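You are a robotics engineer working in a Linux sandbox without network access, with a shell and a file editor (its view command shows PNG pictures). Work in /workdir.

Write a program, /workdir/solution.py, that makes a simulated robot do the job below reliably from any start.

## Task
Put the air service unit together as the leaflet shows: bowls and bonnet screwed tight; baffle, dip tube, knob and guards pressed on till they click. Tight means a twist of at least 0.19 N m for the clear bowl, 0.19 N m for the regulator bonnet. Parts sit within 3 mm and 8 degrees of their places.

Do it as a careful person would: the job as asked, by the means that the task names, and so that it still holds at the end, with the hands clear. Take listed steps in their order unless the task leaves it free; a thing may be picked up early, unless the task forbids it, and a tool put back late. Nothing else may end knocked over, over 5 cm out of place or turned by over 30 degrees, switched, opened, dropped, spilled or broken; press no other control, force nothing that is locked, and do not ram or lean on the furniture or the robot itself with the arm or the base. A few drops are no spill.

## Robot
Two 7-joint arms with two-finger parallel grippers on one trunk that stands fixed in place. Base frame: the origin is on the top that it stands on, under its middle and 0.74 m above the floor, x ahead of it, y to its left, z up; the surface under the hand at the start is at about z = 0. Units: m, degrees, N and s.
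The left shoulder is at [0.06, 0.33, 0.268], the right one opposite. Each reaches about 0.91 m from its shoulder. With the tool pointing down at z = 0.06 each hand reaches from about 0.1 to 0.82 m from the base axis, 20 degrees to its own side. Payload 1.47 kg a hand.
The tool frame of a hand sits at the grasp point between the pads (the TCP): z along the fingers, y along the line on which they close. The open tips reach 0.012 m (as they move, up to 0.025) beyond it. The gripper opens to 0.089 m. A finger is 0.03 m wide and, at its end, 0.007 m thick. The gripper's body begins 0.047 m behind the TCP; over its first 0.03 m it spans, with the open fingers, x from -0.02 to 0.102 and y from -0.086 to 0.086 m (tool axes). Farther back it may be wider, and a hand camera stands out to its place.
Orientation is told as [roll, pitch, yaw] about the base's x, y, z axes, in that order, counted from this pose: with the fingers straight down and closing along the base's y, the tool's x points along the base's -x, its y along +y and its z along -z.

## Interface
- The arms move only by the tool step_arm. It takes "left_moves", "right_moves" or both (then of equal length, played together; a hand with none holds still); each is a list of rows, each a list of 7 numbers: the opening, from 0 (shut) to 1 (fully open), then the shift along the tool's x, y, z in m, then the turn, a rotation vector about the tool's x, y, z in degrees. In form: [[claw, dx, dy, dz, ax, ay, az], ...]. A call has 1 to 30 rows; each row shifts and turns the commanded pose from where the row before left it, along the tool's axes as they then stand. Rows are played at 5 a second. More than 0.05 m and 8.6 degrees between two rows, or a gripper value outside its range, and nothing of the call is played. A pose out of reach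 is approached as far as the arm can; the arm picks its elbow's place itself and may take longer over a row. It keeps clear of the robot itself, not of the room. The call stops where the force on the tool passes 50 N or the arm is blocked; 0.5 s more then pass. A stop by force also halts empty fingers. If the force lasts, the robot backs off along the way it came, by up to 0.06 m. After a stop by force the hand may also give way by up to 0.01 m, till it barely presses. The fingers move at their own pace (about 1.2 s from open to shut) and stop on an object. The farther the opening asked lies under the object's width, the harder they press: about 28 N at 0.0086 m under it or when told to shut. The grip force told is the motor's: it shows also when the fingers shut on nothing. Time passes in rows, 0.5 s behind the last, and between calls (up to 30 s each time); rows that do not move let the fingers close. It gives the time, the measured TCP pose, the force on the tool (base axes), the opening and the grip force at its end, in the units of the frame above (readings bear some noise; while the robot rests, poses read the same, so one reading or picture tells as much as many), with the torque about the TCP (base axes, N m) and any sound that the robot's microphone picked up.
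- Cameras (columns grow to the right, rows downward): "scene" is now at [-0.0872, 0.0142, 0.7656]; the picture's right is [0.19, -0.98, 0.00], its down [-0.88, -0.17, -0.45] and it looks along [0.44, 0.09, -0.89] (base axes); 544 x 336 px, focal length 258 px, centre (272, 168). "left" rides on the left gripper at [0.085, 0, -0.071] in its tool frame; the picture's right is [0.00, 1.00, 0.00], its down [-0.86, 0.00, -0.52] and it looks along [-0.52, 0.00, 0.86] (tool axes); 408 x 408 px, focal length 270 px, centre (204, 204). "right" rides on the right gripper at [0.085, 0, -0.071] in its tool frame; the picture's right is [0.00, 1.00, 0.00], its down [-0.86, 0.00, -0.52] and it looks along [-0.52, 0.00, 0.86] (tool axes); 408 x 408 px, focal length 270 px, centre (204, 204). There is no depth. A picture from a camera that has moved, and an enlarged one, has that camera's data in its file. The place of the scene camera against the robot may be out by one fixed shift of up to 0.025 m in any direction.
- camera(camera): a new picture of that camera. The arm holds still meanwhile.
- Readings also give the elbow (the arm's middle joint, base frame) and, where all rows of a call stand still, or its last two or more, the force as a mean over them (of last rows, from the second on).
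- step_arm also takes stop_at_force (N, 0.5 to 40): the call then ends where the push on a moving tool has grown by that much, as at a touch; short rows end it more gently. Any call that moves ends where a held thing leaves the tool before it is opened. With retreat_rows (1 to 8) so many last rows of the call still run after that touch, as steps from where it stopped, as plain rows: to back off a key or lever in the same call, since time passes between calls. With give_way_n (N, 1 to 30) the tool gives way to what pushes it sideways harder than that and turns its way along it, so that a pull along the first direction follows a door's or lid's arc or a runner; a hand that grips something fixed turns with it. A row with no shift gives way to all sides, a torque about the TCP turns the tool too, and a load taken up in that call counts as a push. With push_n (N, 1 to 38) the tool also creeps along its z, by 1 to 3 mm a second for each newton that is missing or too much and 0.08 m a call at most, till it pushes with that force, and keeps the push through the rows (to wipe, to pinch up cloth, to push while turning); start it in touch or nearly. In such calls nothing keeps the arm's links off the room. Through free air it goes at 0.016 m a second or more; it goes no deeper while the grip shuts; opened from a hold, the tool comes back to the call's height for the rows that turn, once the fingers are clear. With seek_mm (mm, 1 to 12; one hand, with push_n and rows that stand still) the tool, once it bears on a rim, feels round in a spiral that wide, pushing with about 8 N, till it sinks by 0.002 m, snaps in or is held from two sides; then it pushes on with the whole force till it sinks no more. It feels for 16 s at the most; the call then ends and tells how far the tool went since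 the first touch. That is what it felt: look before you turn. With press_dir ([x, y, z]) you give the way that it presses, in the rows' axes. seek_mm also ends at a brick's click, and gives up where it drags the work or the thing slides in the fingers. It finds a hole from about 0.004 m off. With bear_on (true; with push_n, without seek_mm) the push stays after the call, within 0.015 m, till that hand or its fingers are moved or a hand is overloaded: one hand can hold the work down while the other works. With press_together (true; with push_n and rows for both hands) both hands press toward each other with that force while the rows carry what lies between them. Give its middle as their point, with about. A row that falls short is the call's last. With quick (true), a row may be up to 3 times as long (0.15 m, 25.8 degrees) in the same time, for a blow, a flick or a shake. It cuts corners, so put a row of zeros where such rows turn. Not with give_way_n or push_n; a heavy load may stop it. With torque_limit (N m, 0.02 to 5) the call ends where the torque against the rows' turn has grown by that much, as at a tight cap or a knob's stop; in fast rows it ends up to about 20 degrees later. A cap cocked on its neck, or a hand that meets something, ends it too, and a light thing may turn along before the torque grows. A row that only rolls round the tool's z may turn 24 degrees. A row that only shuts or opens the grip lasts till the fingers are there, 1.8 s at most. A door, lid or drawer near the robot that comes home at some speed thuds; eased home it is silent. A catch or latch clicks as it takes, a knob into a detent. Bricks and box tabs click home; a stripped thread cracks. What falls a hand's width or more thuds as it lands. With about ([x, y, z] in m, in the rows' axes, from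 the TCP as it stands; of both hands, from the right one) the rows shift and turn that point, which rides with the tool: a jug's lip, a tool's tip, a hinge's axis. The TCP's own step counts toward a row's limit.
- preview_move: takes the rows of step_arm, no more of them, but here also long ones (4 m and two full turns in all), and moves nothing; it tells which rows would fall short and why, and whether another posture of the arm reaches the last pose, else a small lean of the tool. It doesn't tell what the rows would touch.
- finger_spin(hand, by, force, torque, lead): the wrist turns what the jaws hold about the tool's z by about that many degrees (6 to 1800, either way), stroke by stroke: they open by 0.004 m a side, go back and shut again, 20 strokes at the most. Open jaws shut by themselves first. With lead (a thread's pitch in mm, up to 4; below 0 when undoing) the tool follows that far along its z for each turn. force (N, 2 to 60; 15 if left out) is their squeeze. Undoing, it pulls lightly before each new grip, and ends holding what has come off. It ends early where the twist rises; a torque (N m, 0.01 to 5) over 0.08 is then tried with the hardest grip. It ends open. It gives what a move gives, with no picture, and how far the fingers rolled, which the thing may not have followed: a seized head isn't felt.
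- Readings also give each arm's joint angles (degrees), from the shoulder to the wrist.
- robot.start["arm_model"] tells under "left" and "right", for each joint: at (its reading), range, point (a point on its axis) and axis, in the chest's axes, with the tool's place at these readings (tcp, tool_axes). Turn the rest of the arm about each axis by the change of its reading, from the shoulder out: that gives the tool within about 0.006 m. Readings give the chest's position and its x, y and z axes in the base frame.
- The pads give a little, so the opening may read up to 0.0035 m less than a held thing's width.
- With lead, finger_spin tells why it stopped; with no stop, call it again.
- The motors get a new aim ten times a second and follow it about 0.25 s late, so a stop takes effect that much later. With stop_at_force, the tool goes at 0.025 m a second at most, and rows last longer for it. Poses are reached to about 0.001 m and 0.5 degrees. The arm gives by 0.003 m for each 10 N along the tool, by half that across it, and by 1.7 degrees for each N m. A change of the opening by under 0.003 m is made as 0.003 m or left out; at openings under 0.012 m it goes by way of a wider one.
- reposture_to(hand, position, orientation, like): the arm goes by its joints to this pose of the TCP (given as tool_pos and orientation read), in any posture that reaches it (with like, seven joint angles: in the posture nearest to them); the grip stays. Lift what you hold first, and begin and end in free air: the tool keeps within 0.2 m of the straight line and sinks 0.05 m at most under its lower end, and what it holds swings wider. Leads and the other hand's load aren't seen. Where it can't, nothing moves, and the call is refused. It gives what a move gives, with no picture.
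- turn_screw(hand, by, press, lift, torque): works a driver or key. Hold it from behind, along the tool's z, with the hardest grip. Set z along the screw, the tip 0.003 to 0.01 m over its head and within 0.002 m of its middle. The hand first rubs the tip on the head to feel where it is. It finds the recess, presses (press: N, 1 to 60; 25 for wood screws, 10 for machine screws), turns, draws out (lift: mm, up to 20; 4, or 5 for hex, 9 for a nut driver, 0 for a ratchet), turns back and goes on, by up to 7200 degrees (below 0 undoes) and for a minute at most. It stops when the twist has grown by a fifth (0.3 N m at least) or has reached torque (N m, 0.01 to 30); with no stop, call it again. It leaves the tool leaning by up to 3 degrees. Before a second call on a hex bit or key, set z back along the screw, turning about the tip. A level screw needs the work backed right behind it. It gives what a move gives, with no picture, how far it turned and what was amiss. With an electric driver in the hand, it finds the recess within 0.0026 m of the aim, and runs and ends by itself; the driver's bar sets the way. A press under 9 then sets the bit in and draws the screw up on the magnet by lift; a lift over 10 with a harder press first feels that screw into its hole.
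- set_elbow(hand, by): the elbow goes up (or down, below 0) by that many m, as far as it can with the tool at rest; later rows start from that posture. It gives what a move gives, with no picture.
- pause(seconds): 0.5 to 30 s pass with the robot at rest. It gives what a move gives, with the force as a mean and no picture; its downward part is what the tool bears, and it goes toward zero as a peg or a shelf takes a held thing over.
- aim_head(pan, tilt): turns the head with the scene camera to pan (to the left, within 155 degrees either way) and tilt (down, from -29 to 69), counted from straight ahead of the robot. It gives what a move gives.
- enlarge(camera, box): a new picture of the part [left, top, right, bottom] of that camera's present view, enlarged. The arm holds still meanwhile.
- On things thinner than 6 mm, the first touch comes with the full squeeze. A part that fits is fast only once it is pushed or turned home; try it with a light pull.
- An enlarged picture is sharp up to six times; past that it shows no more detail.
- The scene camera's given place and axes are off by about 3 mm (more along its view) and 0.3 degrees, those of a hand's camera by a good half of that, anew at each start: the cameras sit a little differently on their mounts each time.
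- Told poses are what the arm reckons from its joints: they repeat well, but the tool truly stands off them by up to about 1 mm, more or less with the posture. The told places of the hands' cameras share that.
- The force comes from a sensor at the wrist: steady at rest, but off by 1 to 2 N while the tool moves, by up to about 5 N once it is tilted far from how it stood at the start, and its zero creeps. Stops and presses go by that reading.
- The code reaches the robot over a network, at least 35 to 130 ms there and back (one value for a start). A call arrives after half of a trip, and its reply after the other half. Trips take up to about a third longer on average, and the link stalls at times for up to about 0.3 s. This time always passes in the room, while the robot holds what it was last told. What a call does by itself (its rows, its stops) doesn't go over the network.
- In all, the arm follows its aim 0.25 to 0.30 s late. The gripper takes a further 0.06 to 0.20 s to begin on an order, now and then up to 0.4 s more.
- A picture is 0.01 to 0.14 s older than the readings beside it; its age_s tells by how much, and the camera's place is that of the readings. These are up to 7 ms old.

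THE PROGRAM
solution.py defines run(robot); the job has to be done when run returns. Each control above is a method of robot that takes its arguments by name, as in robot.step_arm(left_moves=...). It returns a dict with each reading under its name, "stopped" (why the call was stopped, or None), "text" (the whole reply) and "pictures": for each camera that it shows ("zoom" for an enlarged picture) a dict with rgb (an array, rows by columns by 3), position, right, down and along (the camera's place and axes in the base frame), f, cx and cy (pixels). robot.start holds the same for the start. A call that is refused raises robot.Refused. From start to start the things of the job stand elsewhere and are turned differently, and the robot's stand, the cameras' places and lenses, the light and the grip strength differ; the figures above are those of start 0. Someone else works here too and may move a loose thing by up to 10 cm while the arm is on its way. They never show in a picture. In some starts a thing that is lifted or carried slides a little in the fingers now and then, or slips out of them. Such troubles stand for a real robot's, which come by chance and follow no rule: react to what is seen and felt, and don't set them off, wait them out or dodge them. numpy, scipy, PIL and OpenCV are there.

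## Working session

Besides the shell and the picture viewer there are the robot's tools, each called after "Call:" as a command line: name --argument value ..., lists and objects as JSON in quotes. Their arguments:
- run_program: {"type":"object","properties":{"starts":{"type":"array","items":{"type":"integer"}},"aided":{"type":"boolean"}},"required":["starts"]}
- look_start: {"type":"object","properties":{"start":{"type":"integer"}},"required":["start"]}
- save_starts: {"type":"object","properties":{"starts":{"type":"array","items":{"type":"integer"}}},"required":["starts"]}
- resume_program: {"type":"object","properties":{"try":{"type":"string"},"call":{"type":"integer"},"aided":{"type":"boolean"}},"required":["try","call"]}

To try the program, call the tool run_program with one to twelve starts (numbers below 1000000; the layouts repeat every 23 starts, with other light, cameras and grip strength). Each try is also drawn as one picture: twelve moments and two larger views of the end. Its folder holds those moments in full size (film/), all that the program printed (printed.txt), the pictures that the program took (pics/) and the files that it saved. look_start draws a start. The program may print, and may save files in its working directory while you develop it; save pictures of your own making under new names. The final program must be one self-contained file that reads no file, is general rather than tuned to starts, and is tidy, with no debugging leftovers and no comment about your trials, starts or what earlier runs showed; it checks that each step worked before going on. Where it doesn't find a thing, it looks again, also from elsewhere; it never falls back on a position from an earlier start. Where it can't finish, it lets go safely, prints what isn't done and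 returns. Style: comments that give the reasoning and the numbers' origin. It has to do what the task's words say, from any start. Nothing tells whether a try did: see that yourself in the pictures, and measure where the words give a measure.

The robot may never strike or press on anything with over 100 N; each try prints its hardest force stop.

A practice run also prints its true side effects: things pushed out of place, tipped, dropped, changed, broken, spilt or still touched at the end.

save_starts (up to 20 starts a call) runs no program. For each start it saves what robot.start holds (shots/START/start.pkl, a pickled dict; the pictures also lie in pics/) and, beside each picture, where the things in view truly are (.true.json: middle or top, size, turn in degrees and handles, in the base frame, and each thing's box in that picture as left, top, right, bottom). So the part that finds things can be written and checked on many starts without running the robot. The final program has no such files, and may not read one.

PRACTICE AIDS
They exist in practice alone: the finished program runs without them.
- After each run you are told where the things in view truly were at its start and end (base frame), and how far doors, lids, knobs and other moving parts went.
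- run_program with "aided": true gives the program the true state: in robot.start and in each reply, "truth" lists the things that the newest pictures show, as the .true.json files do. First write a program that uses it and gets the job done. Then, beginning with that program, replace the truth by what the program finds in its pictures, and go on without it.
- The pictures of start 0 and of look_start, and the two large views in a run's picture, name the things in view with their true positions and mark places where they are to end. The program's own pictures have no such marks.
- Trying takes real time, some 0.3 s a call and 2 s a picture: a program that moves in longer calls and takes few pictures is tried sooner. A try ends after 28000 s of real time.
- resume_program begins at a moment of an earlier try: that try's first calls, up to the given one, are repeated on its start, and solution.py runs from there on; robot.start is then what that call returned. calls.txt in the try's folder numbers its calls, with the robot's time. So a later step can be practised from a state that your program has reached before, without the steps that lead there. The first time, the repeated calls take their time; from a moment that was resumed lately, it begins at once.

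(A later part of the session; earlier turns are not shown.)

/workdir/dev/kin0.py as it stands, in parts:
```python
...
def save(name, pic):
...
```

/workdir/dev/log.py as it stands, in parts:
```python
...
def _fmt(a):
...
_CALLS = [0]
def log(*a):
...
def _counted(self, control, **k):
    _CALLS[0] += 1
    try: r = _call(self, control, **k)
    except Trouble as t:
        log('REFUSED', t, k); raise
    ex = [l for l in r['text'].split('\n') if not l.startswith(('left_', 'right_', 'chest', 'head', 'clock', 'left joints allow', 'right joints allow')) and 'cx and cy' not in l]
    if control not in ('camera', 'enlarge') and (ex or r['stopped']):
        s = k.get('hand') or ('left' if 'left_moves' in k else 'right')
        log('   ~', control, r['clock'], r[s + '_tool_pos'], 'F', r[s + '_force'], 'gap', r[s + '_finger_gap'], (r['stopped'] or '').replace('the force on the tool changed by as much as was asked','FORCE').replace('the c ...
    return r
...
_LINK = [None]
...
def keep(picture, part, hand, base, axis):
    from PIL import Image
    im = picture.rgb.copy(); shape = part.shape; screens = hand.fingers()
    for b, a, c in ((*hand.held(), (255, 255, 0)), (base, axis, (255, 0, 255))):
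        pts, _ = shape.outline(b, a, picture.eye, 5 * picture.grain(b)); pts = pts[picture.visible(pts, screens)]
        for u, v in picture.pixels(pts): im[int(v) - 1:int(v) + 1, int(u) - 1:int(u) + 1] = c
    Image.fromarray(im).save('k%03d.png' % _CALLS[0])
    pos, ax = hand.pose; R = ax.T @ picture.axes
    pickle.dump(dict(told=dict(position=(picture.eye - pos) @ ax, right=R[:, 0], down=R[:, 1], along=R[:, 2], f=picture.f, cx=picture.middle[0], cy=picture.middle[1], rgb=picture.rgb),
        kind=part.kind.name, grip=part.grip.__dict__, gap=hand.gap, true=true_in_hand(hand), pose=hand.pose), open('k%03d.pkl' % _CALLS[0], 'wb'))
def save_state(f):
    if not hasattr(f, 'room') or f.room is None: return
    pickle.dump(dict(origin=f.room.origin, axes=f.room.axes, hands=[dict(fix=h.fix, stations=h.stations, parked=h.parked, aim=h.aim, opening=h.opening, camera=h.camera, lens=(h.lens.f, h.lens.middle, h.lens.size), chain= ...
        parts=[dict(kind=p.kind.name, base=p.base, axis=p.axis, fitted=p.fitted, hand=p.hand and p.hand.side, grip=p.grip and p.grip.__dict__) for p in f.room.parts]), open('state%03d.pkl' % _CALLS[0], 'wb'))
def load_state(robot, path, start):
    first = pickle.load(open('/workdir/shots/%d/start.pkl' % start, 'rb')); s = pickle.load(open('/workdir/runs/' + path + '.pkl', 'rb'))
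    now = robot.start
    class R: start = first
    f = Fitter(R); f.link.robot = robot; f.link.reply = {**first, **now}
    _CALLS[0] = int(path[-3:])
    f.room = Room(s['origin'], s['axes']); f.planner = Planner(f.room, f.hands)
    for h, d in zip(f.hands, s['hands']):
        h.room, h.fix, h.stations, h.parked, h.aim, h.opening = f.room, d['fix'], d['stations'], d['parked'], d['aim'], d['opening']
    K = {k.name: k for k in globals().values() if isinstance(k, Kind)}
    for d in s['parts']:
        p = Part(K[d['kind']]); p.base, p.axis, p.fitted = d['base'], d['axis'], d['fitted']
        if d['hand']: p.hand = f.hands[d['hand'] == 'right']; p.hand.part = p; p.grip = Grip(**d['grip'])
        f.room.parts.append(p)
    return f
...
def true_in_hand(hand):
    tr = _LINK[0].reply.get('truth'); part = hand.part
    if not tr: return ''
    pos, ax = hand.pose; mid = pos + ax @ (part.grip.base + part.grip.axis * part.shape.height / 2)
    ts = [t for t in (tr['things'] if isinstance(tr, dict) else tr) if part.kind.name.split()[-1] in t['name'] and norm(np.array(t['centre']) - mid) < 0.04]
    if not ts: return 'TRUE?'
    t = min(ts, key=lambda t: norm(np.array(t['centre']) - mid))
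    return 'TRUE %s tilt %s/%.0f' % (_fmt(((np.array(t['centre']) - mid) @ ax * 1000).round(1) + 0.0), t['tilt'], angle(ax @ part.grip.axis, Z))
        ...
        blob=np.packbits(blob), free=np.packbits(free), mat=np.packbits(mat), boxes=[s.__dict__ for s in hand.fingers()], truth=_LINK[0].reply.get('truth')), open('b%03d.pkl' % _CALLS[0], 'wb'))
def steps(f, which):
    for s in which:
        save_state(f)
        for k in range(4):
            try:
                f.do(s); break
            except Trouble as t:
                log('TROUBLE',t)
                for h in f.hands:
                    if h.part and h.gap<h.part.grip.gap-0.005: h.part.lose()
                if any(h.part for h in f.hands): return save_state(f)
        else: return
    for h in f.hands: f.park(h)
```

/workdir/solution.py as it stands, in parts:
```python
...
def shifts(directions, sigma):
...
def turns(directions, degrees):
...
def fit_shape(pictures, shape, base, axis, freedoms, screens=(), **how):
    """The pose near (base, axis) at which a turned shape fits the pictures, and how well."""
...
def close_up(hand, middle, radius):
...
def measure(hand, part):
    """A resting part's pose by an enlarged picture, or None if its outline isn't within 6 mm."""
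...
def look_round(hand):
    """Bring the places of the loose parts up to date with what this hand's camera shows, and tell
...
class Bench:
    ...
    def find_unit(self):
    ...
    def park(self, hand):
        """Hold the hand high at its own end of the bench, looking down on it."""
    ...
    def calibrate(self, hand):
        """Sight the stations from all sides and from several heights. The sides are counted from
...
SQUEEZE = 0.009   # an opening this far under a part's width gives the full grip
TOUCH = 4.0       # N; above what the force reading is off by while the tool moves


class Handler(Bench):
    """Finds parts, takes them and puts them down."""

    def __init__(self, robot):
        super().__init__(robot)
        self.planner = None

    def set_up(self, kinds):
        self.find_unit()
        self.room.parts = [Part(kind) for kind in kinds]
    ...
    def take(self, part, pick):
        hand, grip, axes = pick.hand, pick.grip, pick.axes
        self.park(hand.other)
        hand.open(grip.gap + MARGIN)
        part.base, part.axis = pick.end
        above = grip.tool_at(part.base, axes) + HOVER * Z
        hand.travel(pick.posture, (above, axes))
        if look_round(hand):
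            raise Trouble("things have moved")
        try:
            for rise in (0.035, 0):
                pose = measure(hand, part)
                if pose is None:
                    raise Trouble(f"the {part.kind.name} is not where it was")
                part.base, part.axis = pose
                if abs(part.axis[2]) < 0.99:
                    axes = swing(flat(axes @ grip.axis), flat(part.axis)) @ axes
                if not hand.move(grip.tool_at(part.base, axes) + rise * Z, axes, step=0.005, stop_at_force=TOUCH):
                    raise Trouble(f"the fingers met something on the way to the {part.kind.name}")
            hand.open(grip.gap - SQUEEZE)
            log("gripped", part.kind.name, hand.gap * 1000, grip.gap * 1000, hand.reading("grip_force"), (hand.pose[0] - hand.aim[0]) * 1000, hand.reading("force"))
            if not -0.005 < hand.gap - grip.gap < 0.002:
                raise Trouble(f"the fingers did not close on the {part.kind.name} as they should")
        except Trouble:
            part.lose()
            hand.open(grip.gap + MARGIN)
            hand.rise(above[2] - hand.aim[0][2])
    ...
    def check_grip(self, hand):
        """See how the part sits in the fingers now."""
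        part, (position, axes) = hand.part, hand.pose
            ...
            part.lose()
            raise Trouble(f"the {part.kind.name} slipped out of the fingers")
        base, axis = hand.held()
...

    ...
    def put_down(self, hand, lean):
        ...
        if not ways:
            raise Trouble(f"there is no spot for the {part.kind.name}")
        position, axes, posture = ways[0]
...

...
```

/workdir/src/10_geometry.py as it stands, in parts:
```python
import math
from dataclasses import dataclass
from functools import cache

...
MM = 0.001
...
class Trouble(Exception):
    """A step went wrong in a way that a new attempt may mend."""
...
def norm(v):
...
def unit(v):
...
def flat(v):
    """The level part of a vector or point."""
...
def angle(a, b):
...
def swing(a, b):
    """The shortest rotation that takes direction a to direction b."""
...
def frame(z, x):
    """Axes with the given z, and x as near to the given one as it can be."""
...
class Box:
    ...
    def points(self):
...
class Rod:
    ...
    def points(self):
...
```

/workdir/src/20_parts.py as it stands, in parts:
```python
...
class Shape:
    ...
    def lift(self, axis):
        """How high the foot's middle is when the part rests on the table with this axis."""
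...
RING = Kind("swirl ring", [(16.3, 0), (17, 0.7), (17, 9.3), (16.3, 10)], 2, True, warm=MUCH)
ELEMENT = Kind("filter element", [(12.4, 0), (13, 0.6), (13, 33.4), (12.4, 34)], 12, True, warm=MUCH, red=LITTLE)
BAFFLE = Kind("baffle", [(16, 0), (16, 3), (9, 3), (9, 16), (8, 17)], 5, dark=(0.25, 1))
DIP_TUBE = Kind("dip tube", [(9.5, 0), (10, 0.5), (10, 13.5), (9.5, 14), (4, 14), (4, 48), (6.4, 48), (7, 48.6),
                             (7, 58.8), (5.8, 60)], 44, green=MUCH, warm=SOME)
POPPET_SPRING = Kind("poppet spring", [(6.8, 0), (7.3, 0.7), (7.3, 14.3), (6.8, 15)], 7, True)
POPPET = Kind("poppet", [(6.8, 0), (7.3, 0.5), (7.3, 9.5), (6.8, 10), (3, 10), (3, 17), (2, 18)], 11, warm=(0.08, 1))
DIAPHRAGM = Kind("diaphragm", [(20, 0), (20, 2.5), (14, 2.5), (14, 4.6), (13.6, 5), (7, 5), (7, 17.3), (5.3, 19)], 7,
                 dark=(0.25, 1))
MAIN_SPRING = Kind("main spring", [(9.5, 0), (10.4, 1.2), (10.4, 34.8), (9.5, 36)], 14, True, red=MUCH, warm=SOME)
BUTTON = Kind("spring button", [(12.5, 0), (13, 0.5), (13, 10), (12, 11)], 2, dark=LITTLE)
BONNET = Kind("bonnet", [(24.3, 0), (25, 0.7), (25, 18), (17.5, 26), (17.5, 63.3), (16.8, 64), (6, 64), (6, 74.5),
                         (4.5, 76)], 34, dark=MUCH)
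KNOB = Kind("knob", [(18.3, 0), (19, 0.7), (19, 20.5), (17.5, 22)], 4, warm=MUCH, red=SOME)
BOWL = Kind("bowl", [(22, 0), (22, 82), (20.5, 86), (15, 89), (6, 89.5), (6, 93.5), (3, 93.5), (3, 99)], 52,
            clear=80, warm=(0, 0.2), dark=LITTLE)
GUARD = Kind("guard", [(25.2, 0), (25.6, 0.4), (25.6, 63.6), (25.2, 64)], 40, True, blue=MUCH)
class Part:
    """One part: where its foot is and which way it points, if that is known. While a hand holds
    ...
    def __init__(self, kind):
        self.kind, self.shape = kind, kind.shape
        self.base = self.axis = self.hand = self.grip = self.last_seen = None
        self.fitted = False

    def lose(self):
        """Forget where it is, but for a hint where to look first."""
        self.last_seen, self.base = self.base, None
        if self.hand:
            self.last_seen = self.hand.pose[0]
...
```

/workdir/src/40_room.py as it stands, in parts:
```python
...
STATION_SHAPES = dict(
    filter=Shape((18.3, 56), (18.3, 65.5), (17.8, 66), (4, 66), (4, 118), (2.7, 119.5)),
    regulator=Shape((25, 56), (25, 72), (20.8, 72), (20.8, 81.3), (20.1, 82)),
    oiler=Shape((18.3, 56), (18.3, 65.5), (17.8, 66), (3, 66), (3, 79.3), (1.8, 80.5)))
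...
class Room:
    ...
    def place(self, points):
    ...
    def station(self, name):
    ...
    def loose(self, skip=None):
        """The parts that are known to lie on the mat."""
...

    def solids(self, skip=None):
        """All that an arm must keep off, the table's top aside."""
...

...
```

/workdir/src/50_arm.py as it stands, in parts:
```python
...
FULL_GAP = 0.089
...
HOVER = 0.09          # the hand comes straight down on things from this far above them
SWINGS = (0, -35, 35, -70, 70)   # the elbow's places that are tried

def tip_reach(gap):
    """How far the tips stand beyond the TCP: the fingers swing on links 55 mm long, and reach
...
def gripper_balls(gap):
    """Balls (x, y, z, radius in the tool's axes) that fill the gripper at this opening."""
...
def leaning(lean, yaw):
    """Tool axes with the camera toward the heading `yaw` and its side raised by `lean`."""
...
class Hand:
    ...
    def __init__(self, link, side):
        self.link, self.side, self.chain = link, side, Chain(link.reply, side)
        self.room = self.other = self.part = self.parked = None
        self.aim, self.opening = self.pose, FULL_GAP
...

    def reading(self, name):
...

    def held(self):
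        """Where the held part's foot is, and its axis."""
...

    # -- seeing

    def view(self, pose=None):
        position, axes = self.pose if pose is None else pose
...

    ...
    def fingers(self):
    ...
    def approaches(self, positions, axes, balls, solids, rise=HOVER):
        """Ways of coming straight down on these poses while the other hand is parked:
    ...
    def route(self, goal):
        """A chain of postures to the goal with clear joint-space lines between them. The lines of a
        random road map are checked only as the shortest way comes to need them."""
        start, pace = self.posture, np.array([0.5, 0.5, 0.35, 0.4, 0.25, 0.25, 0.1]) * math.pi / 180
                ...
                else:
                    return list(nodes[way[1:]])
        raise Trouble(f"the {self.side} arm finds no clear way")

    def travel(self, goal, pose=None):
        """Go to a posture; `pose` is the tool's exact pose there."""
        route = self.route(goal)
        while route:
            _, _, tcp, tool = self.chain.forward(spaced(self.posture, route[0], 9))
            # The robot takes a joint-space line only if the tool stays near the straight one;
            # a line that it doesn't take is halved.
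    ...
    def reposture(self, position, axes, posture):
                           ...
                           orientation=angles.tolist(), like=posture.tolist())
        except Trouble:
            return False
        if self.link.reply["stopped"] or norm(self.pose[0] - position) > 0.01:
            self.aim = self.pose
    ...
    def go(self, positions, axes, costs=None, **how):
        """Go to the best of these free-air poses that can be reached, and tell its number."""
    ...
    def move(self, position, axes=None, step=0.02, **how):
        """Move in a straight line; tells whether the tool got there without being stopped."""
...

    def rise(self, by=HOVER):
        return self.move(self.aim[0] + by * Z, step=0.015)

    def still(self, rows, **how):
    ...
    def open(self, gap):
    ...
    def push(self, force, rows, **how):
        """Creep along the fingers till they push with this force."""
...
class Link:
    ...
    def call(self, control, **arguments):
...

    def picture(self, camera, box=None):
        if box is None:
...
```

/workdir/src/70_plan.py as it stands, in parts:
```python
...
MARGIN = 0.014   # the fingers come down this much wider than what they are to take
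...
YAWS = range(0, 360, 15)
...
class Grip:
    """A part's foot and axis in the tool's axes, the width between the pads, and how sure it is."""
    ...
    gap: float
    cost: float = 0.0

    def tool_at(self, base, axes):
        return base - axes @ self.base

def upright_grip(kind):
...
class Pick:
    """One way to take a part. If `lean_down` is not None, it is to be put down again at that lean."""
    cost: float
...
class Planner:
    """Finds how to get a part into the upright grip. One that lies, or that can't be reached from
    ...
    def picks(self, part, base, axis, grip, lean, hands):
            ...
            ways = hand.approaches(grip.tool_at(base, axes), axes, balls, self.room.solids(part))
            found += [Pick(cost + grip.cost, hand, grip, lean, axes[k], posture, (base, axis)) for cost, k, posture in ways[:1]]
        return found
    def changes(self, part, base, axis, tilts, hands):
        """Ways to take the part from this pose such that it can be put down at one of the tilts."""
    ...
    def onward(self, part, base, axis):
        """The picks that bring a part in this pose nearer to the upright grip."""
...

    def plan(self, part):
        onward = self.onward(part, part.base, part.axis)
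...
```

View /workdir/pics/a.png

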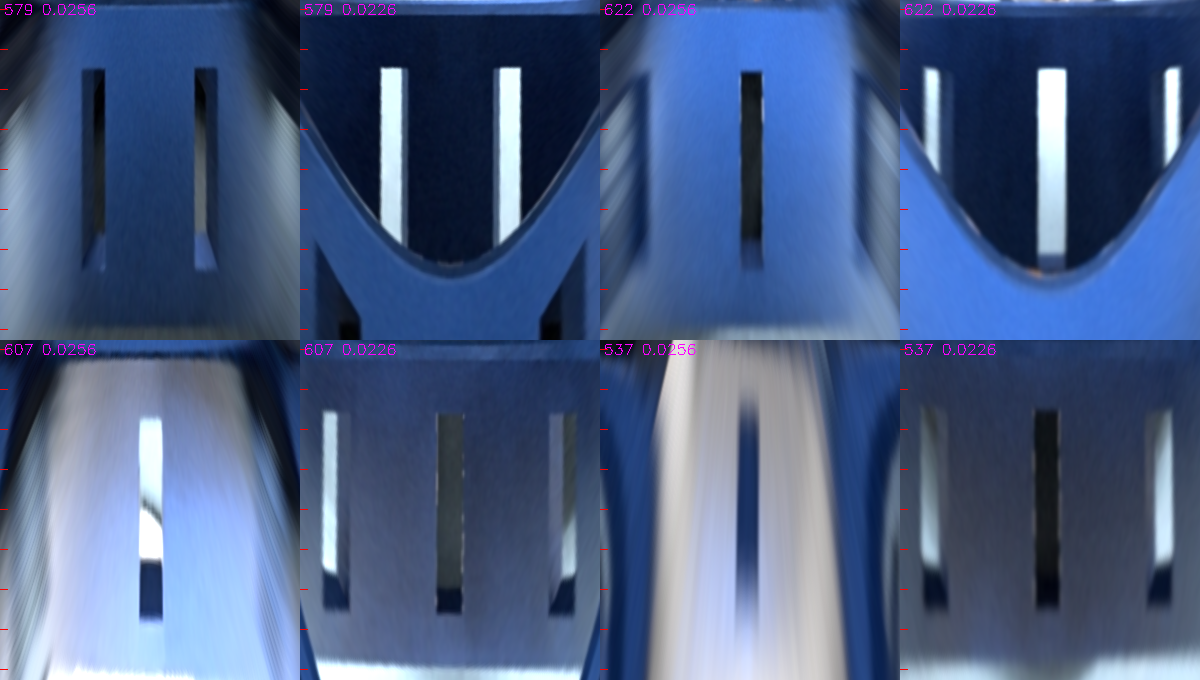

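```bash
cd /workdir && cat > build.sh <<'EOF'
#!/bin/bash
# ./build.sh final            -> stand-alone program
# ./build.sh dev/log.py ...   -> with logging and extras
cd /workdir
if [ "$1" = final ]; then cat src/*.py | grep -v '#DEV$' | grep -vE '^\s*(log|keep|keep_blob|truth|save_state)\(' > solution.py
else cat src/*.py "$@" > solution.py; fi
python3 -m py_compile solution.py && wc -l solution.py
EOF
python3 - <<'EOF'
import re
p='/workdir/src/10_geometry.py'; s=open(p).read()
s=s.replace("import math\nfrom dataclasses","import math\nfrom contextlib import contextmanager\nfrom dataclasses")
open(p,'w').write(s)
p='/workdir/src/20_parts.py'; s=open(p).read()
s=s.replace("""        self.fitted = False

    def lose(self):
        \"\"\"Forget where it is, but for a hint where to look first.\"\"\"
        self.last_seen, self.base = self.base, None
""","""        self.fitted = self.given_up = False

    def lose(self):
        \"\"\"Forget where it is, but for a hint where to look first.\"\"\"
        self.last_seen, self.base = self.base, None
        self.fitted = self.given_up = False
""")
open(p,'w').write(s)
p='/workdir/src/50_arm.py'; s=open(p).read()
s=s.replace('''    # -- seeing

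    def view''','''    def holds(self):
        """Whether the part is still between the pads. They give by up to 3.5 mm, and close by
        SQUEEZE on nothing."""
        return self.part is not None and self.gap > self.part.grip.gap - 0.005

    def pose_for(self, base, axis):
        """The tool's pose, turned the least from its aim, that puts the held part there."""
        axes = swing(self.aim[1] @ self.part.grip.axis, axis) @ self.aim[1]
        return self.part.grip.tool_at(base, axes), axes

    # -- seeing

    def view''')
s=s.replace('''    def rise(self, by=HOVER):
        return self.move(self.aim[0] + by * Z, step=0.015)
''','''    def feel(self, position, axes=None, step=0.005):
        """Move slowly, and stop at a touch; tells whether the way was free."""
        return self.move(position, axes, step, stop_at_force=TOUCH)

    def rise_to(self, height):
        self.move(flat(self.aim[0]) + height * Z, step=0.015)

    @contextmanager
    def dipping(self):
        """Whatever happens meanwhile, the hand comes straight up again to this height."""
        height = self.aim[0][2]
        try:
            yield
        finally:
            self.rise_to(height)
''')
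s=s.replace('''SWINGS = (0,''','''TOUCH = 4.0           # N; above what the force reading is off by while the tool moves
SWINGS = (0,''')
open(p,'w').write(s)
EOF
cat > src/80_handling.py <<'EOF'
# ---------------------------------------------------------------- handling parts

SQUEEZE = 0.009   # an opening this far under a part's width gives the full grip


class Handler(Bench):
    """Finds parts, takes them and puts them down."""

    def __init__(self, robot):
        super().__init__(robot)
        self.planner = None

    def set_up(self, kinds):
        self.find_unit()
        self.room.parts = [Part(kind) for kind in kinds]
        self.planner = Planner(self.room, self.hands)
        for hand in sorted(self.hands, key=lambda hand: hand.chain.mirror * self.room.origin[1]):
            self.calibrate(hand)
        for hand in self.hands:
            self.park(hand)

    # -- finding

    def look_down_on(self, spot, yaw):
        for hand in sorted(self.hands, key=lambda hand: norm(hand.chain.points[0] - spot)):
            offs = np.array([0, 30, -30, 60, -60, 90, -90] * 2)
            axes = np.array([leaning(lean, yaw + off) for lean, off in zip([25] * 7 + [0] * 7, offs)])
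            positions = spot - axes @ (hand.camera[0] + 0.4 * hand.camera[1][:, 2])
            try:
                self.park(hand.other)
                hand.go(positions, axes, costs=np.abs(offs) / 90 + np.repeat([0, 0.3], 7))
                look_round(hand)
                return
            except Trouble:
                continue

    def survey(self, wanted):
        """Look over the mat, from more and more places, till every part is accounted for. One that
        stays hidden is given up until its turn comes: its neighbour may be gone by then."""
        def missing():
            unknown = [part for part in self.room.parts if part.base is None]
            return [part for part in unknown if not part.given_up or not self.room.at_hand(wanted)]

        for part in missing():
            if part.base is None and part.last_seen is not None:
                self.look_down_on(flat(part.last_seen), 0)
        for hand in self.hands:
            if missing():
                self.park(hand)
                look_round(hand)
        spots = [(0.1, -0.38), (0.1, 0.38), (0.1, 0), (-0.15, 0), (-0.2, -0.2), (-0.2, 0.2), (-0.2, -0.47), (-0.2, 0.47)]
        for yaw in (0, 90, -90):
            for x, y in spots:
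                if missing():
                    self.look_down_on(self.room.place([x, y, 0]), yaw)
        for part in missing():
            part.given_up = True
        if not self.room.at_hand(wanted):
            raise Trouble(f"the {wanted.name} is not to be found")

    # -- taking and putting down

    def take(self, pick):
        part, hand, grip, axes = pick.part, pick.hand, pick.grip, pick.axes
        self.park(hand.other)
        hand.open(grip.gap + MARGIN)
        part.base, part.axis = pick.end
        hand.travel(pick.posture, (grip.tool_at(part.base, axes) + HOVER * Z, axes))
        if look_round(hand):
            raise Trouble("things have moved")
        with hand.dipping():
            try:
                for rise in (0.035, 0):
                    pose = measure(hand, part)
                    if pose is None:
                        raise Trouble(f"the {part.kind.name} is not where it was")
                    part.base, part.axis = pose
                    if abs(part.axis[2]) < 0.99:
                        axes = swing(flat(axes @ grip.axis), flat(part.axis)) @ axes
                    if not hand.feel(grip.tool_at(part.base, axes) + rise * Z, axes):
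                        raise Trouble(f"the fingers met something on the way to the {part.kind.name}")
                hand.open(grip.gap - SQUEEZE)
                log("gripped", part.kind.name, hand.gap * 1000, grip.gap * 1000, hand.reading("grip_force"), (hand.pose[0] - hand.aim[0]) * 1000, hand.reading("force"))
                if not -0.005 < hand.gap - grip.gap < 0.002:
                    raise Trouble(f"the fingers did not close on the {part.kind.name} as they should")
            except Trouble:
                part.lose()
                hand.open(grip.gap + MARGIN)
                raise
            position, axes = hand.pose
            part.grip = Grip((part.base - position) @ axes * [1, 0, 1], grip.axis, grip.gap)
            hand.part, part.hand = part, hand
            part.sighting = None
            self.check_grip(hand)
        self.check_grip(hand)

    def check_grip(self, hand):
        """See how the part sits in the fingers now."""
        part, (position, axes) = hand.part, hand.pose
        base, axis = hand.held()
        middle = base + axis * part.shape.height / 2
        picture = close_up(hand, middle, 0.012 + 0.55 * part.shape.diagonal)
        freedoms = shifts([axes[:, 1]], 0.0003) + shifts(axes.T[::2], 0.002) + turns([axes[:, 1]], 3)
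        base, axis, share = fit_shape([picture], part.shape, base, axis, freedoms, hand.fingers(), widths=(10, 7, 5, 3, 2))
        log("in hand", part.kind.name, ((base - position) @ axes - part.grip.base) * 1000, angle(axis @ axes, part.grip.axis), share, hand.gap * 1000, true_in_hand(hand))
        keep(picture, part, hand, base, axis)
        part.sighting = part.sighting or share
        if share < 0.6 * part.sighting:
            hand.still(5)   # time for the fingers to close, should they be empty
        if not hand.holds():
            raise Trouble(f"the {part.kind.name} slipped out of the fingers")

    def let_go(self, hand):
        part = hand.part
        part.base, part.axis = hand.held()
        hand.open(part.grip.gap + MARGIN)
        hand.part = part.hand = None

    def put_down(self, hand, lean):
        part = hand.part
        for position, axes, posture in self.planner.put_down(part, hand, part.grip, lean, hand.pose[0]):
            if hand.route(posture):
                break
        else:
            raise Trouble(f"there is no spot for the {part.kind.name}")
        base, axis = position + axes @ part.grip.base, axes @ part.grip.axis
        hand.travel(posture, (position + HOVER * Z, axes))
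        self.check_grip(hand)
        if look_round(hand):
            raise Trouble("things have moved")
        position, axes = hand.pose_for(base, axis)
        with hand.dipping():
            if not hand.feel(position + 0.02 * Z, axes):
                raise Trouble(f"something is in the way of the {part.kind.name}")
            hand.feel(position - 0.004 * Z, step=0.002)
            log("put down", part.kind.name, (hand.pose[0] - position) * 1000, hand.reading("force"))
            if not hand.holds():
                raise Trouble(f"the {part.kind.name} slipped out of the fingers")
            self.let_go(hand)
        tilt = math.radians(min(part.kind.rests, key=lambda rest: abs(rest - angle(axis, Z))))
        part.axis = unit(flat(axis) + 1e-9 * X) * math.sin(tilt) + Z * math.cos(tilt)
        part.base = flat(part.base) + part.shape.lift(part.axis) * Z

    def fetch(self, kind):
        """Get a part of this kind to hang upright from a hand; returns the hand."""
        for _ in range(5):
            for hand in self.hands:
                if hand.part and hand.lean_down is None:
                    return hand
                if hand.part:
                    self.put_down(hand, hand.lean_down)
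            self.survey(kind)
            pick = self.planner.plan(self.room.at_hand(kind))
            log("plan", kind.name, pick.hand.side, pick.cost, pick.lean, pick.lean_down, pick.grip.base * 1000, pick.grip.gap * 1000, pick.posture)
            pick.hand.lean_down = pick.lean_down
            self.take(pick)
        raise Trouble(f"the {kind.name} won't stand up")

    def take_stock(self):
        """After trouble: a hand that has lost its part opens, and the part counts as missing."""
        for hand in self.hands:
            if hand.part:
                hand.still(5)
                if not hand.holds():
                    hand.part.lose()
                    hand.open(FULL_GAP)


EOF
cat > src/90_job.py <<'EOF'
# ---------------------------------------------------------------- the job

@dataclass
class Step:
    kind: Kind
    station: str
    seat: float      # height of the part's foot when it is home, in mm
    how: str = "set"
    rest: float = 0  # how far above its seat the hand can set it down, in mm


# The leaflet's order. The seats follow from the heights of the bosses and of the parts below.
STEPS = [Step(RING, "filter", 66), Step(ELEMENT, "filter", 76), Step(BAFFLE, "filter", 110, "press", 2),
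         Step(DIP_TUBE, "oiler", 66, "press", 1.5),
         Step(POPPET_SPRING, "regulator", 56, rest=20), Step(POPPET, "regulator", 71), Step(DIAPHRAGM, "regulator", 82),
         Step(MAIN_SPRING, "regulator", 87), Step(BUTTON, "regulator", 117), Step(BONNET, "regulator", 72, "screw", 6),
         Step(KNOB, "regulator", 134, "press", 2),
         Step(BOWL, "filter", 56, "screw", 6), Step(BOWL, "oiler", 56, "screw", 6),
         Step(GUARD, "filter", 56, "press", 1.5), Step(GUARD, "oiler", 56, "press", 1.5)]

PITCH = 2        # mm; the threads are three turns long
TIGHT = 0.3      # N m; half as much again as the 0.19 that is asked for
ATTEMPTS = 10    # at each step


class Fitter(Handler):
    """Puts the parts on the unit."""

    def top_of(self, station):
        """The height of the highest thing on a station."""
        centre = self.room.station(station)
        return max([STATION_SHAPES[station].height] + [part.base[2] + part.shape.height for part in self.room.parts
                                                       if part.fitted and norm(flat(part.base - centre)) < 0.02])

    def seat(self, hand, step):
        """Each hand goes by where it saw the stations itself, which takes out its own errors."""
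        return hand.stations[step.station] + step.seat * MM * Z

    def bring_over(self, hand, step):
        """Carry the held part to 30 mm over all that is on its station."""
        grip, seat = hand.part.grip, self.seat(hand, step)
        rise = self.top_of(step.station) - seat[2] + 0.03
        axes = np.array([leaning(0, yaw) for yaw in YAWS])
        positions = grip.tool_at(seat, axes)
        beside = [solid for solid in self.room.solids() if norm(flat(solid.centre - seat)) > 0.02 and solid.reach < 0.1 or solid.reach > 0.2]
        ways = hand.approaches(positions + step.rest * MM * Z, axes, gripper_balls(grip.gap + 0.008), beside, rise - step.rest * MM)
        for _, k, posture in ways[:6]:
            if hand.route(posture):
                return hand.travel(posture, (positions[k] + rise * Z, axes[k]))
        raise Trouble(f"the {hand.side} hand can't reach the {step.station}")

    def lower(self, hand, step):
        """Set the held part down on its station and let go. The fits are close, so a part often
        stops on a chamfer: a light push that gives way sideways, or else a spiral, takes it in."""
        position, axes = hand.pose_for(self.seat(hand, step) + step.rest * MM * Z, Z)
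        hand.feel(flat(position) + (hand.aim[0][2] - 0.015) * Z, axes)
        hand.feel(position - 0.004 * Z, step=0.002)
        log("lowered", step.kind.name, (hand.pose[0] - position) * 1000, hand.reading("force"), hand.reading("moment"))
        for rows, how in ((10, dict(give_way_n=2)), (5, dict(seek_mm=3))):
            if hand.holds() and hand.pose[0][2] > position[2] + 0.0025:
                hand.push(8, rows, **how)
                log("eased", how, (hand.pose[0] - position) * 1000, hand.reading("force"), hand.reading("orientation"))
        if not hand.holds():
            raise Trouble(f"the {step.kind.name} slipped out of the fingers")
        if hand.pose[0][2] > position[2] + 0.0025:
            raise Trouble(f"the {step.kind.name} does not go down")
        self.let_go(hand)

    def press(self, hand, step, since):
        """Press the part home with the fingertips, harder and harder till it clicks. The pads'
        friction would not do for that. A guard is reached on either side of its bowl."""
        gap = 2 * BOWL.shape.radius + 0.002 if step.kind is GUARD else 0
        home = self.seat(hand, step) + (step.kind.shape.height + tip_reach(gap)) * Z
        hand.rise_to(home[2] + 0.012)
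        hand.open(gap)
        hand.feel(home + 0.008 * Z, frame(-Z, hand.aim[1][:, 0]))
        hand.feel(home - 0.002 * Z, step=0.002)
        log("touch", (hand.pose[0] - home) * 1000)
        if hand.pose[0][2] > home[2] + 0.006:
            raise Trouble(f"the {step.kind.name} stands too high to be pressed")
        for force in range(14, 39, 4):
            if not self.link.clicked(since):
                hand.push(force, 8, give_way_n=3)
                log("press", force, (hand.pose[0] - home) * 1000, hand.reading("force"), hand.reading("orientation"))
        if not self.link.clicked(since):
            raise Trouble(f"the {step.kind.name} did not click")

    def screw(self, hand, step):
        """Turn the part down till the twist reaches TIGHT."""
        grip = upright_grip(step.kind)
        axes = frame(-Z, hand.aim[1][:, 0])
        hand.feel(grip.tool_at(self.seat(hand, step) + step.rest * MM * Z, axes), axes)
        rolled = 0
        while rolled < 5 * 360:
            reply = self.link.call("finger_spin", hand=hand.side, by=1440, lead=PITCH, torque=TIGHT, force=20)
            hand.aim, hand.opening = (hand.pose[0], frame(-Z, hand.pose[1][:, 0])), hand.gap
            rolled += reply["fingers rolled"]
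            log("spun", rolled, hand.pose[0] * 1000, hand.reading("orientation"))
            if reply["stopped"]:
                break
        if "torque" not in (reply["stopped"] or "") or rolled < 2.4 * 360:
            raise Trouble(f"the {step.kind.name} did not screw down: {rolled:.0f} degrees")

    def sits(self, hand, step):
        """Whether the part is seen on its seat."""
        seat, shape = self.seat(hand, step), step.kind.shape
        picture = close_up(hand, seat + shape.height / 2 * Z, 0.012 + 0.55 * shape.diagonal)
        base, axis, share = fit_shape([picture], shape, seat, Z, shifts([X, Y], 0.0005) + shifts([Z], 0.002), hand.fingers(), widths=(10, 7, 5, 3, 2))
        log("sits", step.kind.name, (base - seat) * 1000, share, true_at(step, seat))
        keep_seat(picture, step, seat, hand)  #DEV
        return True

    def fit(self, step):
        hand = self.fetch(step.kind)
        part, since = hand.part, len(self.link.sounds)
        self.bring_over(hand, step)
        self.check_grip(hand)
        save_state(self)
        with hand.dipping():
            self.lower(hand, step)
            part.base, part.axis, part.fitted = self.room.station(step.station) + step.seat * MM * Z, Z, True
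            try:
                if step.how == "press":
                    self.press(hand, step, since)
                elif step.how == "screw":
                    self.screw(hand, step)
            except Trouble as trouble:
                raise RuntimeError(str(trouble))
        hand.open(FULL_GAP)
        self.sits(hand, step)

    def complete(self, step):
        for _ in range(ATTEMPTS):
            save_state(self)
            try:
                return self.fit(step)
            except Trouble as trouble:
                print(f"{step.kind.name}: {trouble}")
                self.take_stock()
        raise Trouble(f"gave up on the {step.kind.name}")


def run(robot):
    fitter = Fitter(robot)
    fitter.set_up([step.kind for step in STEPS])
    for step in STEPS:
        fitter.complete(step)
    for hand in fitter.hands:
        fitter.park(hand)
EOF
python3 - <<'EOF'
p='/workdir/src/50_arm.py'; s=open(p).read()
s=s.replace("self.room = self.other = self.part = self.parked = None","self.room = self.other = self.part = self.lean_down = self.parked = None")
s=s.replace('''                    return list(nodes[way[1:]])
        raise Trouble(f"the {self.side} arm finds no clear way")
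''','''                    return list(nodes[way[1:]])
        return []
''')
s=s.replace('''        """A chain of postures to the goal with clear joint-space lines between them. The lines of a
        random road map are checked only as the shortest way comes to need them."""''','''        """A chain of postures to the goal with clear joint-space lines between them, empty if there
        is none. The lines of a random road map are checked only as the shortest way needs them."""''')
s=s.replace('''        route = self.route(goal)
        while route:''','''        route = self.route(goal)
        if not route:
            raise Trouble(f"the {self.side} arm finds no clear way")
        while route:''')
s=s.replace('''    def picture(self, camera, box=None):''','''    def clicked(self, since):
        return any("snap" in sound or "click" in sound for sound in self.sounds[since:])

    def picture(self, camera, box=None):''')
s=s.replace('''            except Trouble:
                continue
        raise Trouble(f"the {self.side} hand can't get where it should")''','''            except Trouble:
                continue
        raise Trouble(f"the {self.side} hand can't get where it should")''')
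open(p,'w').write(s)
p='/workdir/src/40_room.py'; s=open(p).read()
s=s.replace('''    def solids(self, skip=None):''','''    def at_hand(self, kind):
        return [part for part in self.loose() if part.kind is kind]

    def solids(self, skip=None):''')
open(p,'w').write(s)
p='/workdir/src/70_plan.py'; s=open(p).read()
s=s.replace('''    cost: float
    hand: Hand
''','''    cost: float
    part: Part
    hand: Hand
''')
s=s.replace("Pick(cost + grip.cost, hand,","Pick(cost + grip.cost, part, hand,")
s=s[:s.index("    def plan(self, part):")]+'''    def plan(self, parts):
        """The best pick among these like parts."""
        for last_resort in (False, True):
            # Where no onward pick is free, the part is just carried to a better spot.
            picks = [pick for part in parts for pick in
                     (self.changes(part, part.base, part.axis, [round(angle(part.axis, Z))], self.hands) if last_resort
                      else self.onward(part, part.base, part.axis))]
            for pick in sorted(picks, key=lambda pick: pick.cost + (pick.lean_down is not None))[:6]:
                if pick.lean_down is None or self.put_down(pick.part, pick.hand, pick.grip, pick.lean_down, pick.end[0]):
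                    return pick
        raise Trouble(f"no way to take the {parts[0].kind.name}")


'''
open(p,'w').write(s)
p='/workdir/src/20_parts.py'; s=open(p).read()
s=s.replace("self.base = self.axis = self.hand = self.grip = self.last_seen = None","self.base = self.axis = self.hand = self.grip = self.sighting = self.last_seen = None")
open(p,'w').write(s)
p='/workdir/dev/log.py'; s=open(p).read()
s=s[:s.index("def steps(f, which)")]+'''def _things():
    tr = _LINK[0].reply.get('truth')
    return [] if not tr else tr['things'] if isinstance(tr, dict) else tr
def _isa(t, kind): return TRUE_NAMES.get(t['name']) == kind.name
TRUE_NAMES={'swirl ring':'swirl ring','filter element':'filter element','filter baffle':'baffle','dip tube':'dip tube','poppet spring':'poppet spring','brass poppet':'poppet','regulator diaphragm':'diaphragm','main spring':'main spring','spring button':'spring button','regulator bonnet':'bonnet','regulator knob':'knob','clear bowl':'bowl','bowl guard':'guard'}
def true_at(step, seat):
    return ' '.join('TRUE %s z%s tilt %s' % (_fmt((np.array(t['centre'][:2]) - seat[:2]) * 1000 + 1e-9), _fmt(np.array(t['foot_top_z']) * 1000), t['tilt']) for t in _things() if _isa(t, step.kind) and norm(np.array(t['centre'][:2]) - seat[:2]) < 0.04)
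def keep_seat(picture, step, seat, hand):
    pickle.dump(dict(told=dict(position=picture.eye, right=picture.axes[:, 0], down=picture.axes[:, 1], along=picture.axes[:, 2], f=picture.f, cx=picture.middle[0], cy=picture.middle[1], rgb=picture.rgb),
        step=STEPS.index(step), seat=seat, boxes=[s.__dict__ for s in hand.fingers()], true=true_at(step, seat)), open('s%03d.pkl' % _CALLS[0], 'wb'))
_print = print
def print(*a, **k):
    _print(*([] if str(a[0]).startswith('#') else ['#%d !!' % _CALLS[0]]), *a, flush=True)
def steps(f, which):
    for s in which: f.complete(s)
    for h in f.hands: f.park(h)
'''
s=s.replace("if part.kind.name.split()[-1] in t['name'] and norm(np.array(t['centre']) - mid)","if _isa(t, part.kind) and norm(np.array(t['centre']) - mid)")
s=s.replace("aim=h.aim,","aim=h.aim, lean_down=h.lean_down,").replace("fitted=p.fitted,","fitted=p.fitted, sighting=p.sighting,")
s=s.replace("    K = {k.name","    for h, d in zip(f.hands, s['hands']): h.lean_down = d.get('lean_down')\n    K = {k.name").replace("p.base, p.axis, p.fitted = d['base'], d['axis'], d['fitted']","p.base, p.axis, p.fitted, p.sighting = d['base'], d['axis'], d['fitted'], d.get('sighting')")
s=s.replace("_CALLS[0] = int(path[-3:])","_CALLS[0] = int(path.split('state')[-1])")
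s=s.replace("    Image.fromarray(im).save('k%03d.png' % _CALLS[0])\n","    Image.fromarray(im).save('k%03d.jpg' % _CALLS[0], quality=90)\n")
open(p,'w').write(s)
EOF
cat > dev/e13.py <<'EOF'
def run(robot):
    f=load_state(robot,'023_start1/state631',1)
    h=[h for h in f.hands if h.part][0]; step=STEPS[-1]; part=h.part
    f.let_go(h); part.fitted=True
    try: f.press(h,step,0)
    finally:
        h.rise_to(0.25); h.open(FULL_GAP); f.sits(h,step)
    for h in f.hands: f.park(h)
EOF
./build.sh dev/log.py dev/e13.py; grep -n "^63[01]" runs/023_start1/calls.txt | cut -c1-150; head -3 runs/023_start1/calls.txt | cut -c1-150; df -h /workdir | tail -1; du -sh runs
```

```text
1919 solution.py
630:630 1165.8 s camera
631:631 1168.0 s step_arm
1 0.3 s enlarge
2 4.0 s reposture_to
3 10.4 s reposture_to
/dev/vda        252G  2.0G   80G   3% /
608M	runs
```

```bash
cd /workdir && sed -i "s/        log('REFUSED', t, k); raise/        _CALLS[0] -= 1; log('REFUSED', t, _fmt(k.get('position')), _fmt(k.get('orientation')), _fmt(k.get('like'))); raise/" dev/log.py && ./build.sh dev/log.py dev/e13.py
```

```text
1919 solution.py
```

Call:
resume_program --try "023_start1" --call 630 --aided true

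```text
start 1: the program crashed; ended at 1214 s after 15 calls; force stops 1, the hardest at 50 N; side effects: none; picture: runs/024_start1/film.png
truly, at the start (base frame, m): swirl ring middle [0.444, 0.126, 0.005], turned 136.0 degrees; filter element middle [0.231, 0.245, 0.017], turned -8.0 degrees; poppet spring middle [0.49, -0.34, 0.008], turned -66.0 degrees; brass poppet middle [0.368, -0.414, 0.009], turned 42.0 degrees; regulator diaphragm middle [0.261, 0.074, 0.01], turned 53.0 degrees; main spring middle [0.11, -0.014, 0.018], turned -66.0 degrees; spring button middle [0.423, -0.122, 0.006], turned -125.0 degrees; filter baffle middle [0.386, 0.337, 0.009], turned 111.0 degrees; clear bowl middle [0.419, 0.024, 0.022], turned 75.0 degrees; bowl guard middle [0.472, 0.22, 0.026], turned -63.0 degrees; clear bowl middle [0.234, -0.068, 0.022], turned -67.0 degrees; bowl guard middle [0.237, 0.17, 0.026], turned -128.0 degrees; regulator knob middle [0.431, -0.25, 0.011], turned -159.0 degrees; dip tube middle [0.427, -0.344, 0.009], turned -119.0 degrees; leaflet middle [0.627, -0.06, 0.133], turned -90.0 degrees
truly, at the end (base frame, m): swirl ring middle [0.348, 0.028, 0.071], turned 136.0 degrees; filter element middle [0.348, 0.028, 0.093], turned -53.0 degrees; filter baffle middle [0.348, 0.028, 0.119], turned 111.0 degrees; clear bowl middle [0.348, 0.028, 0.106], turned -148.0 degrees; bowl guard middle [0.453, 0.265, 0.026], turned 114.0 degrees; clear bowl middle [0.219, 0.493, 0.022], turned -79.0 degrees; bowl guard middle [0.266, 0.18, 0.026], turned 54.0 degrees; regulator bonnet middle [0.348, -0.06, 0.11], turned 165.0 degrees; regulator knob middle [0.348, -0.06, 0.145], turned -159.0 degrees; dip tube middle [0.348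, -0.148, 0.096], turned 47.0 degrees; leaflet middle [0.627, -0.06, 0.133], turned -90.0 degrees
#636 touch [-0.13, -0.11, -7.15]
#637 press 14 [0.07, 0.09, -48.35] [0.1, 0.0, 0.8] [0.0, -0.1, -45.0]
#638 press 18 [0.17, -0.01, -64.45] [-1.3, -0.1, 15.1] [0.2, -0.1, -45.0]
#639 press 22 [0.27, 0.09, -64.55] [-2.8, -1.0, 23.4] [0.1, 0.0, -45.0]
#640 press 26 [0.17, 0.09, -64.65] [-2.0, -1.4, 26.7] [0.1, -0.1, -45.0]
#641 press 30 [0.37, 0.09, -64.75] [-2.6, -1.6, 30.5] [0.3, 0.0, -45.0]
#642 press 34 [0.37, 0.09, -64.85] [-1.8, -1.6, 34.0] [0.3, 0.0, -45.0]
#643 press 38 [0.27, -0.01, -64.85] [-0.8, -1.5, 37.2] [0.3, 0.0, -45.0]
#644    ~ step_arm 1212.8000 [0.3442, -0.1506, 0.0815] F [2.4, 2.4, -0.6] gap 0.0460 row 4 (right hand): the force on the tool passed its limit at 50 N (the readings are from after the stop); the commanded pose is now the measured one ['stops so far: 1, the hardest at 50 N']
#645    ~ step_arm 1214.4000 [0.3433, -0.1512, 0.0817] F [0.1, -0.2, 0.5] gap 0.0889  ['stops so far: 1, the hardest at 50 N']
#646 sits guard [-0.15, 0.0039, 0.4558] 0.1388 
Traceback (most recent call last):
  File "solution.py", line 1916, in run
    try: f.press(h,step,0)
         ~~~~~~~^^^^^^^^^^
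  File "solution.py", line 1757, in press
    raise Trouble(f"the {step.kind.name} did not click")
<run_path>.Trouble: the guard did not click
```

View /workdir/runs/024_start1/film.png

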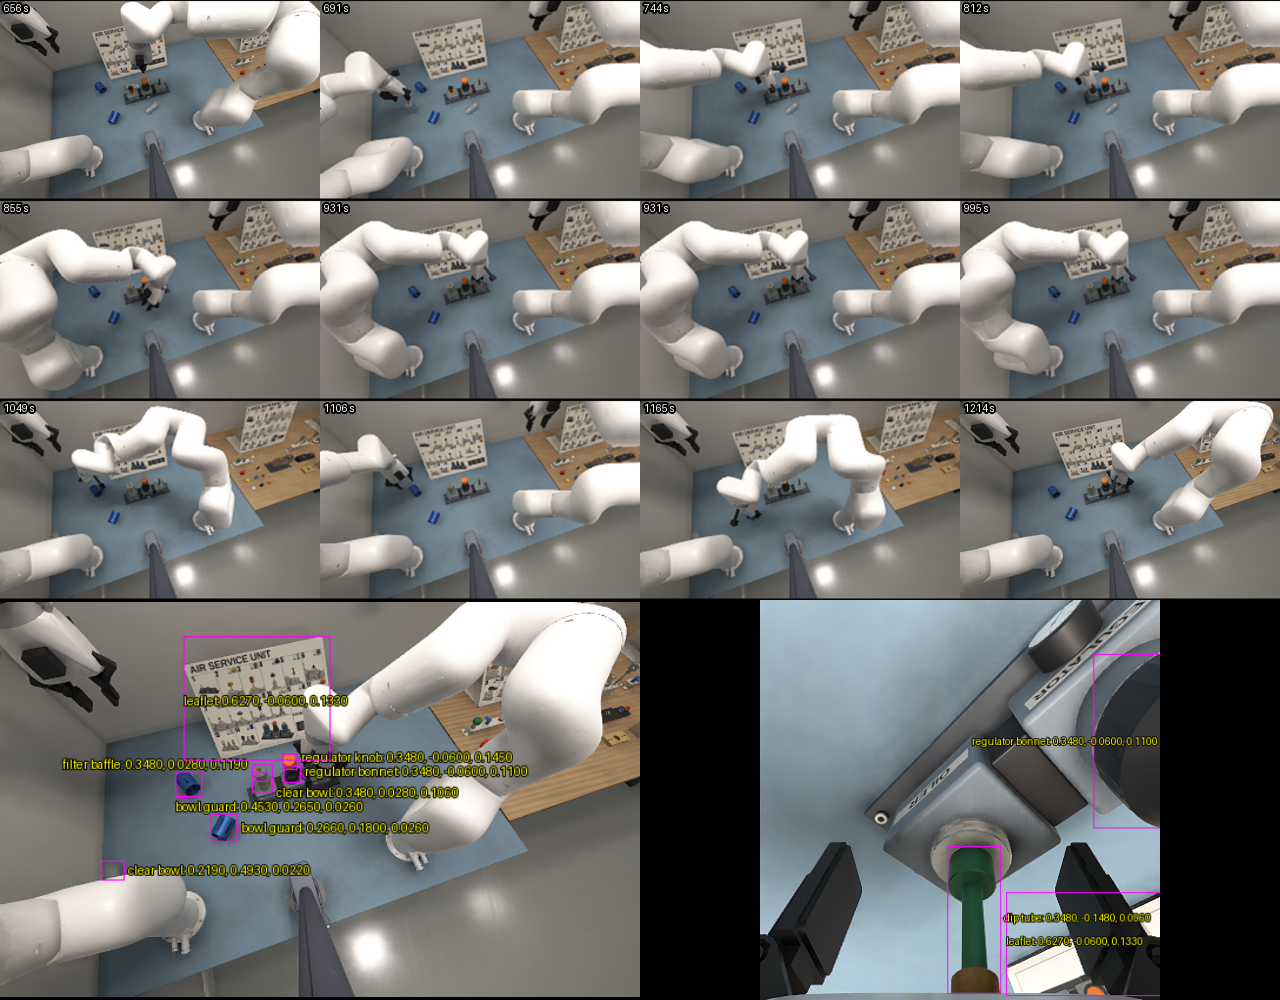

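```bash
cd /workdir && python3 - <<'EOF'
p='/workdir/src/90_job.py'; s=open(p).read()
s=s.replace('''        hand.feel(home - 0.002 * Z, step=0.002)
        log("touch", (hand.pose[0] - home) * 1000)
        if hand.pose[0][2] > home[2] + 0.006:
            raise Trouble(f"the {step.kind.name} stands too high to be pressed")
''','''        free = hand.feel(home - 0.005 * Z, step=0.002)
        log("touch", (hand.pose[0] - home) * 1000, free)
        if free or hand.pose[0][2] > home[2] + 0.006:
            raise Trouble(f"the {step.kind.name} is not where it is to be pressed")
''')
open(p,'w').write(s)
EOF
./build.sh dev/log.py
```

```text
1911 solution.py
```

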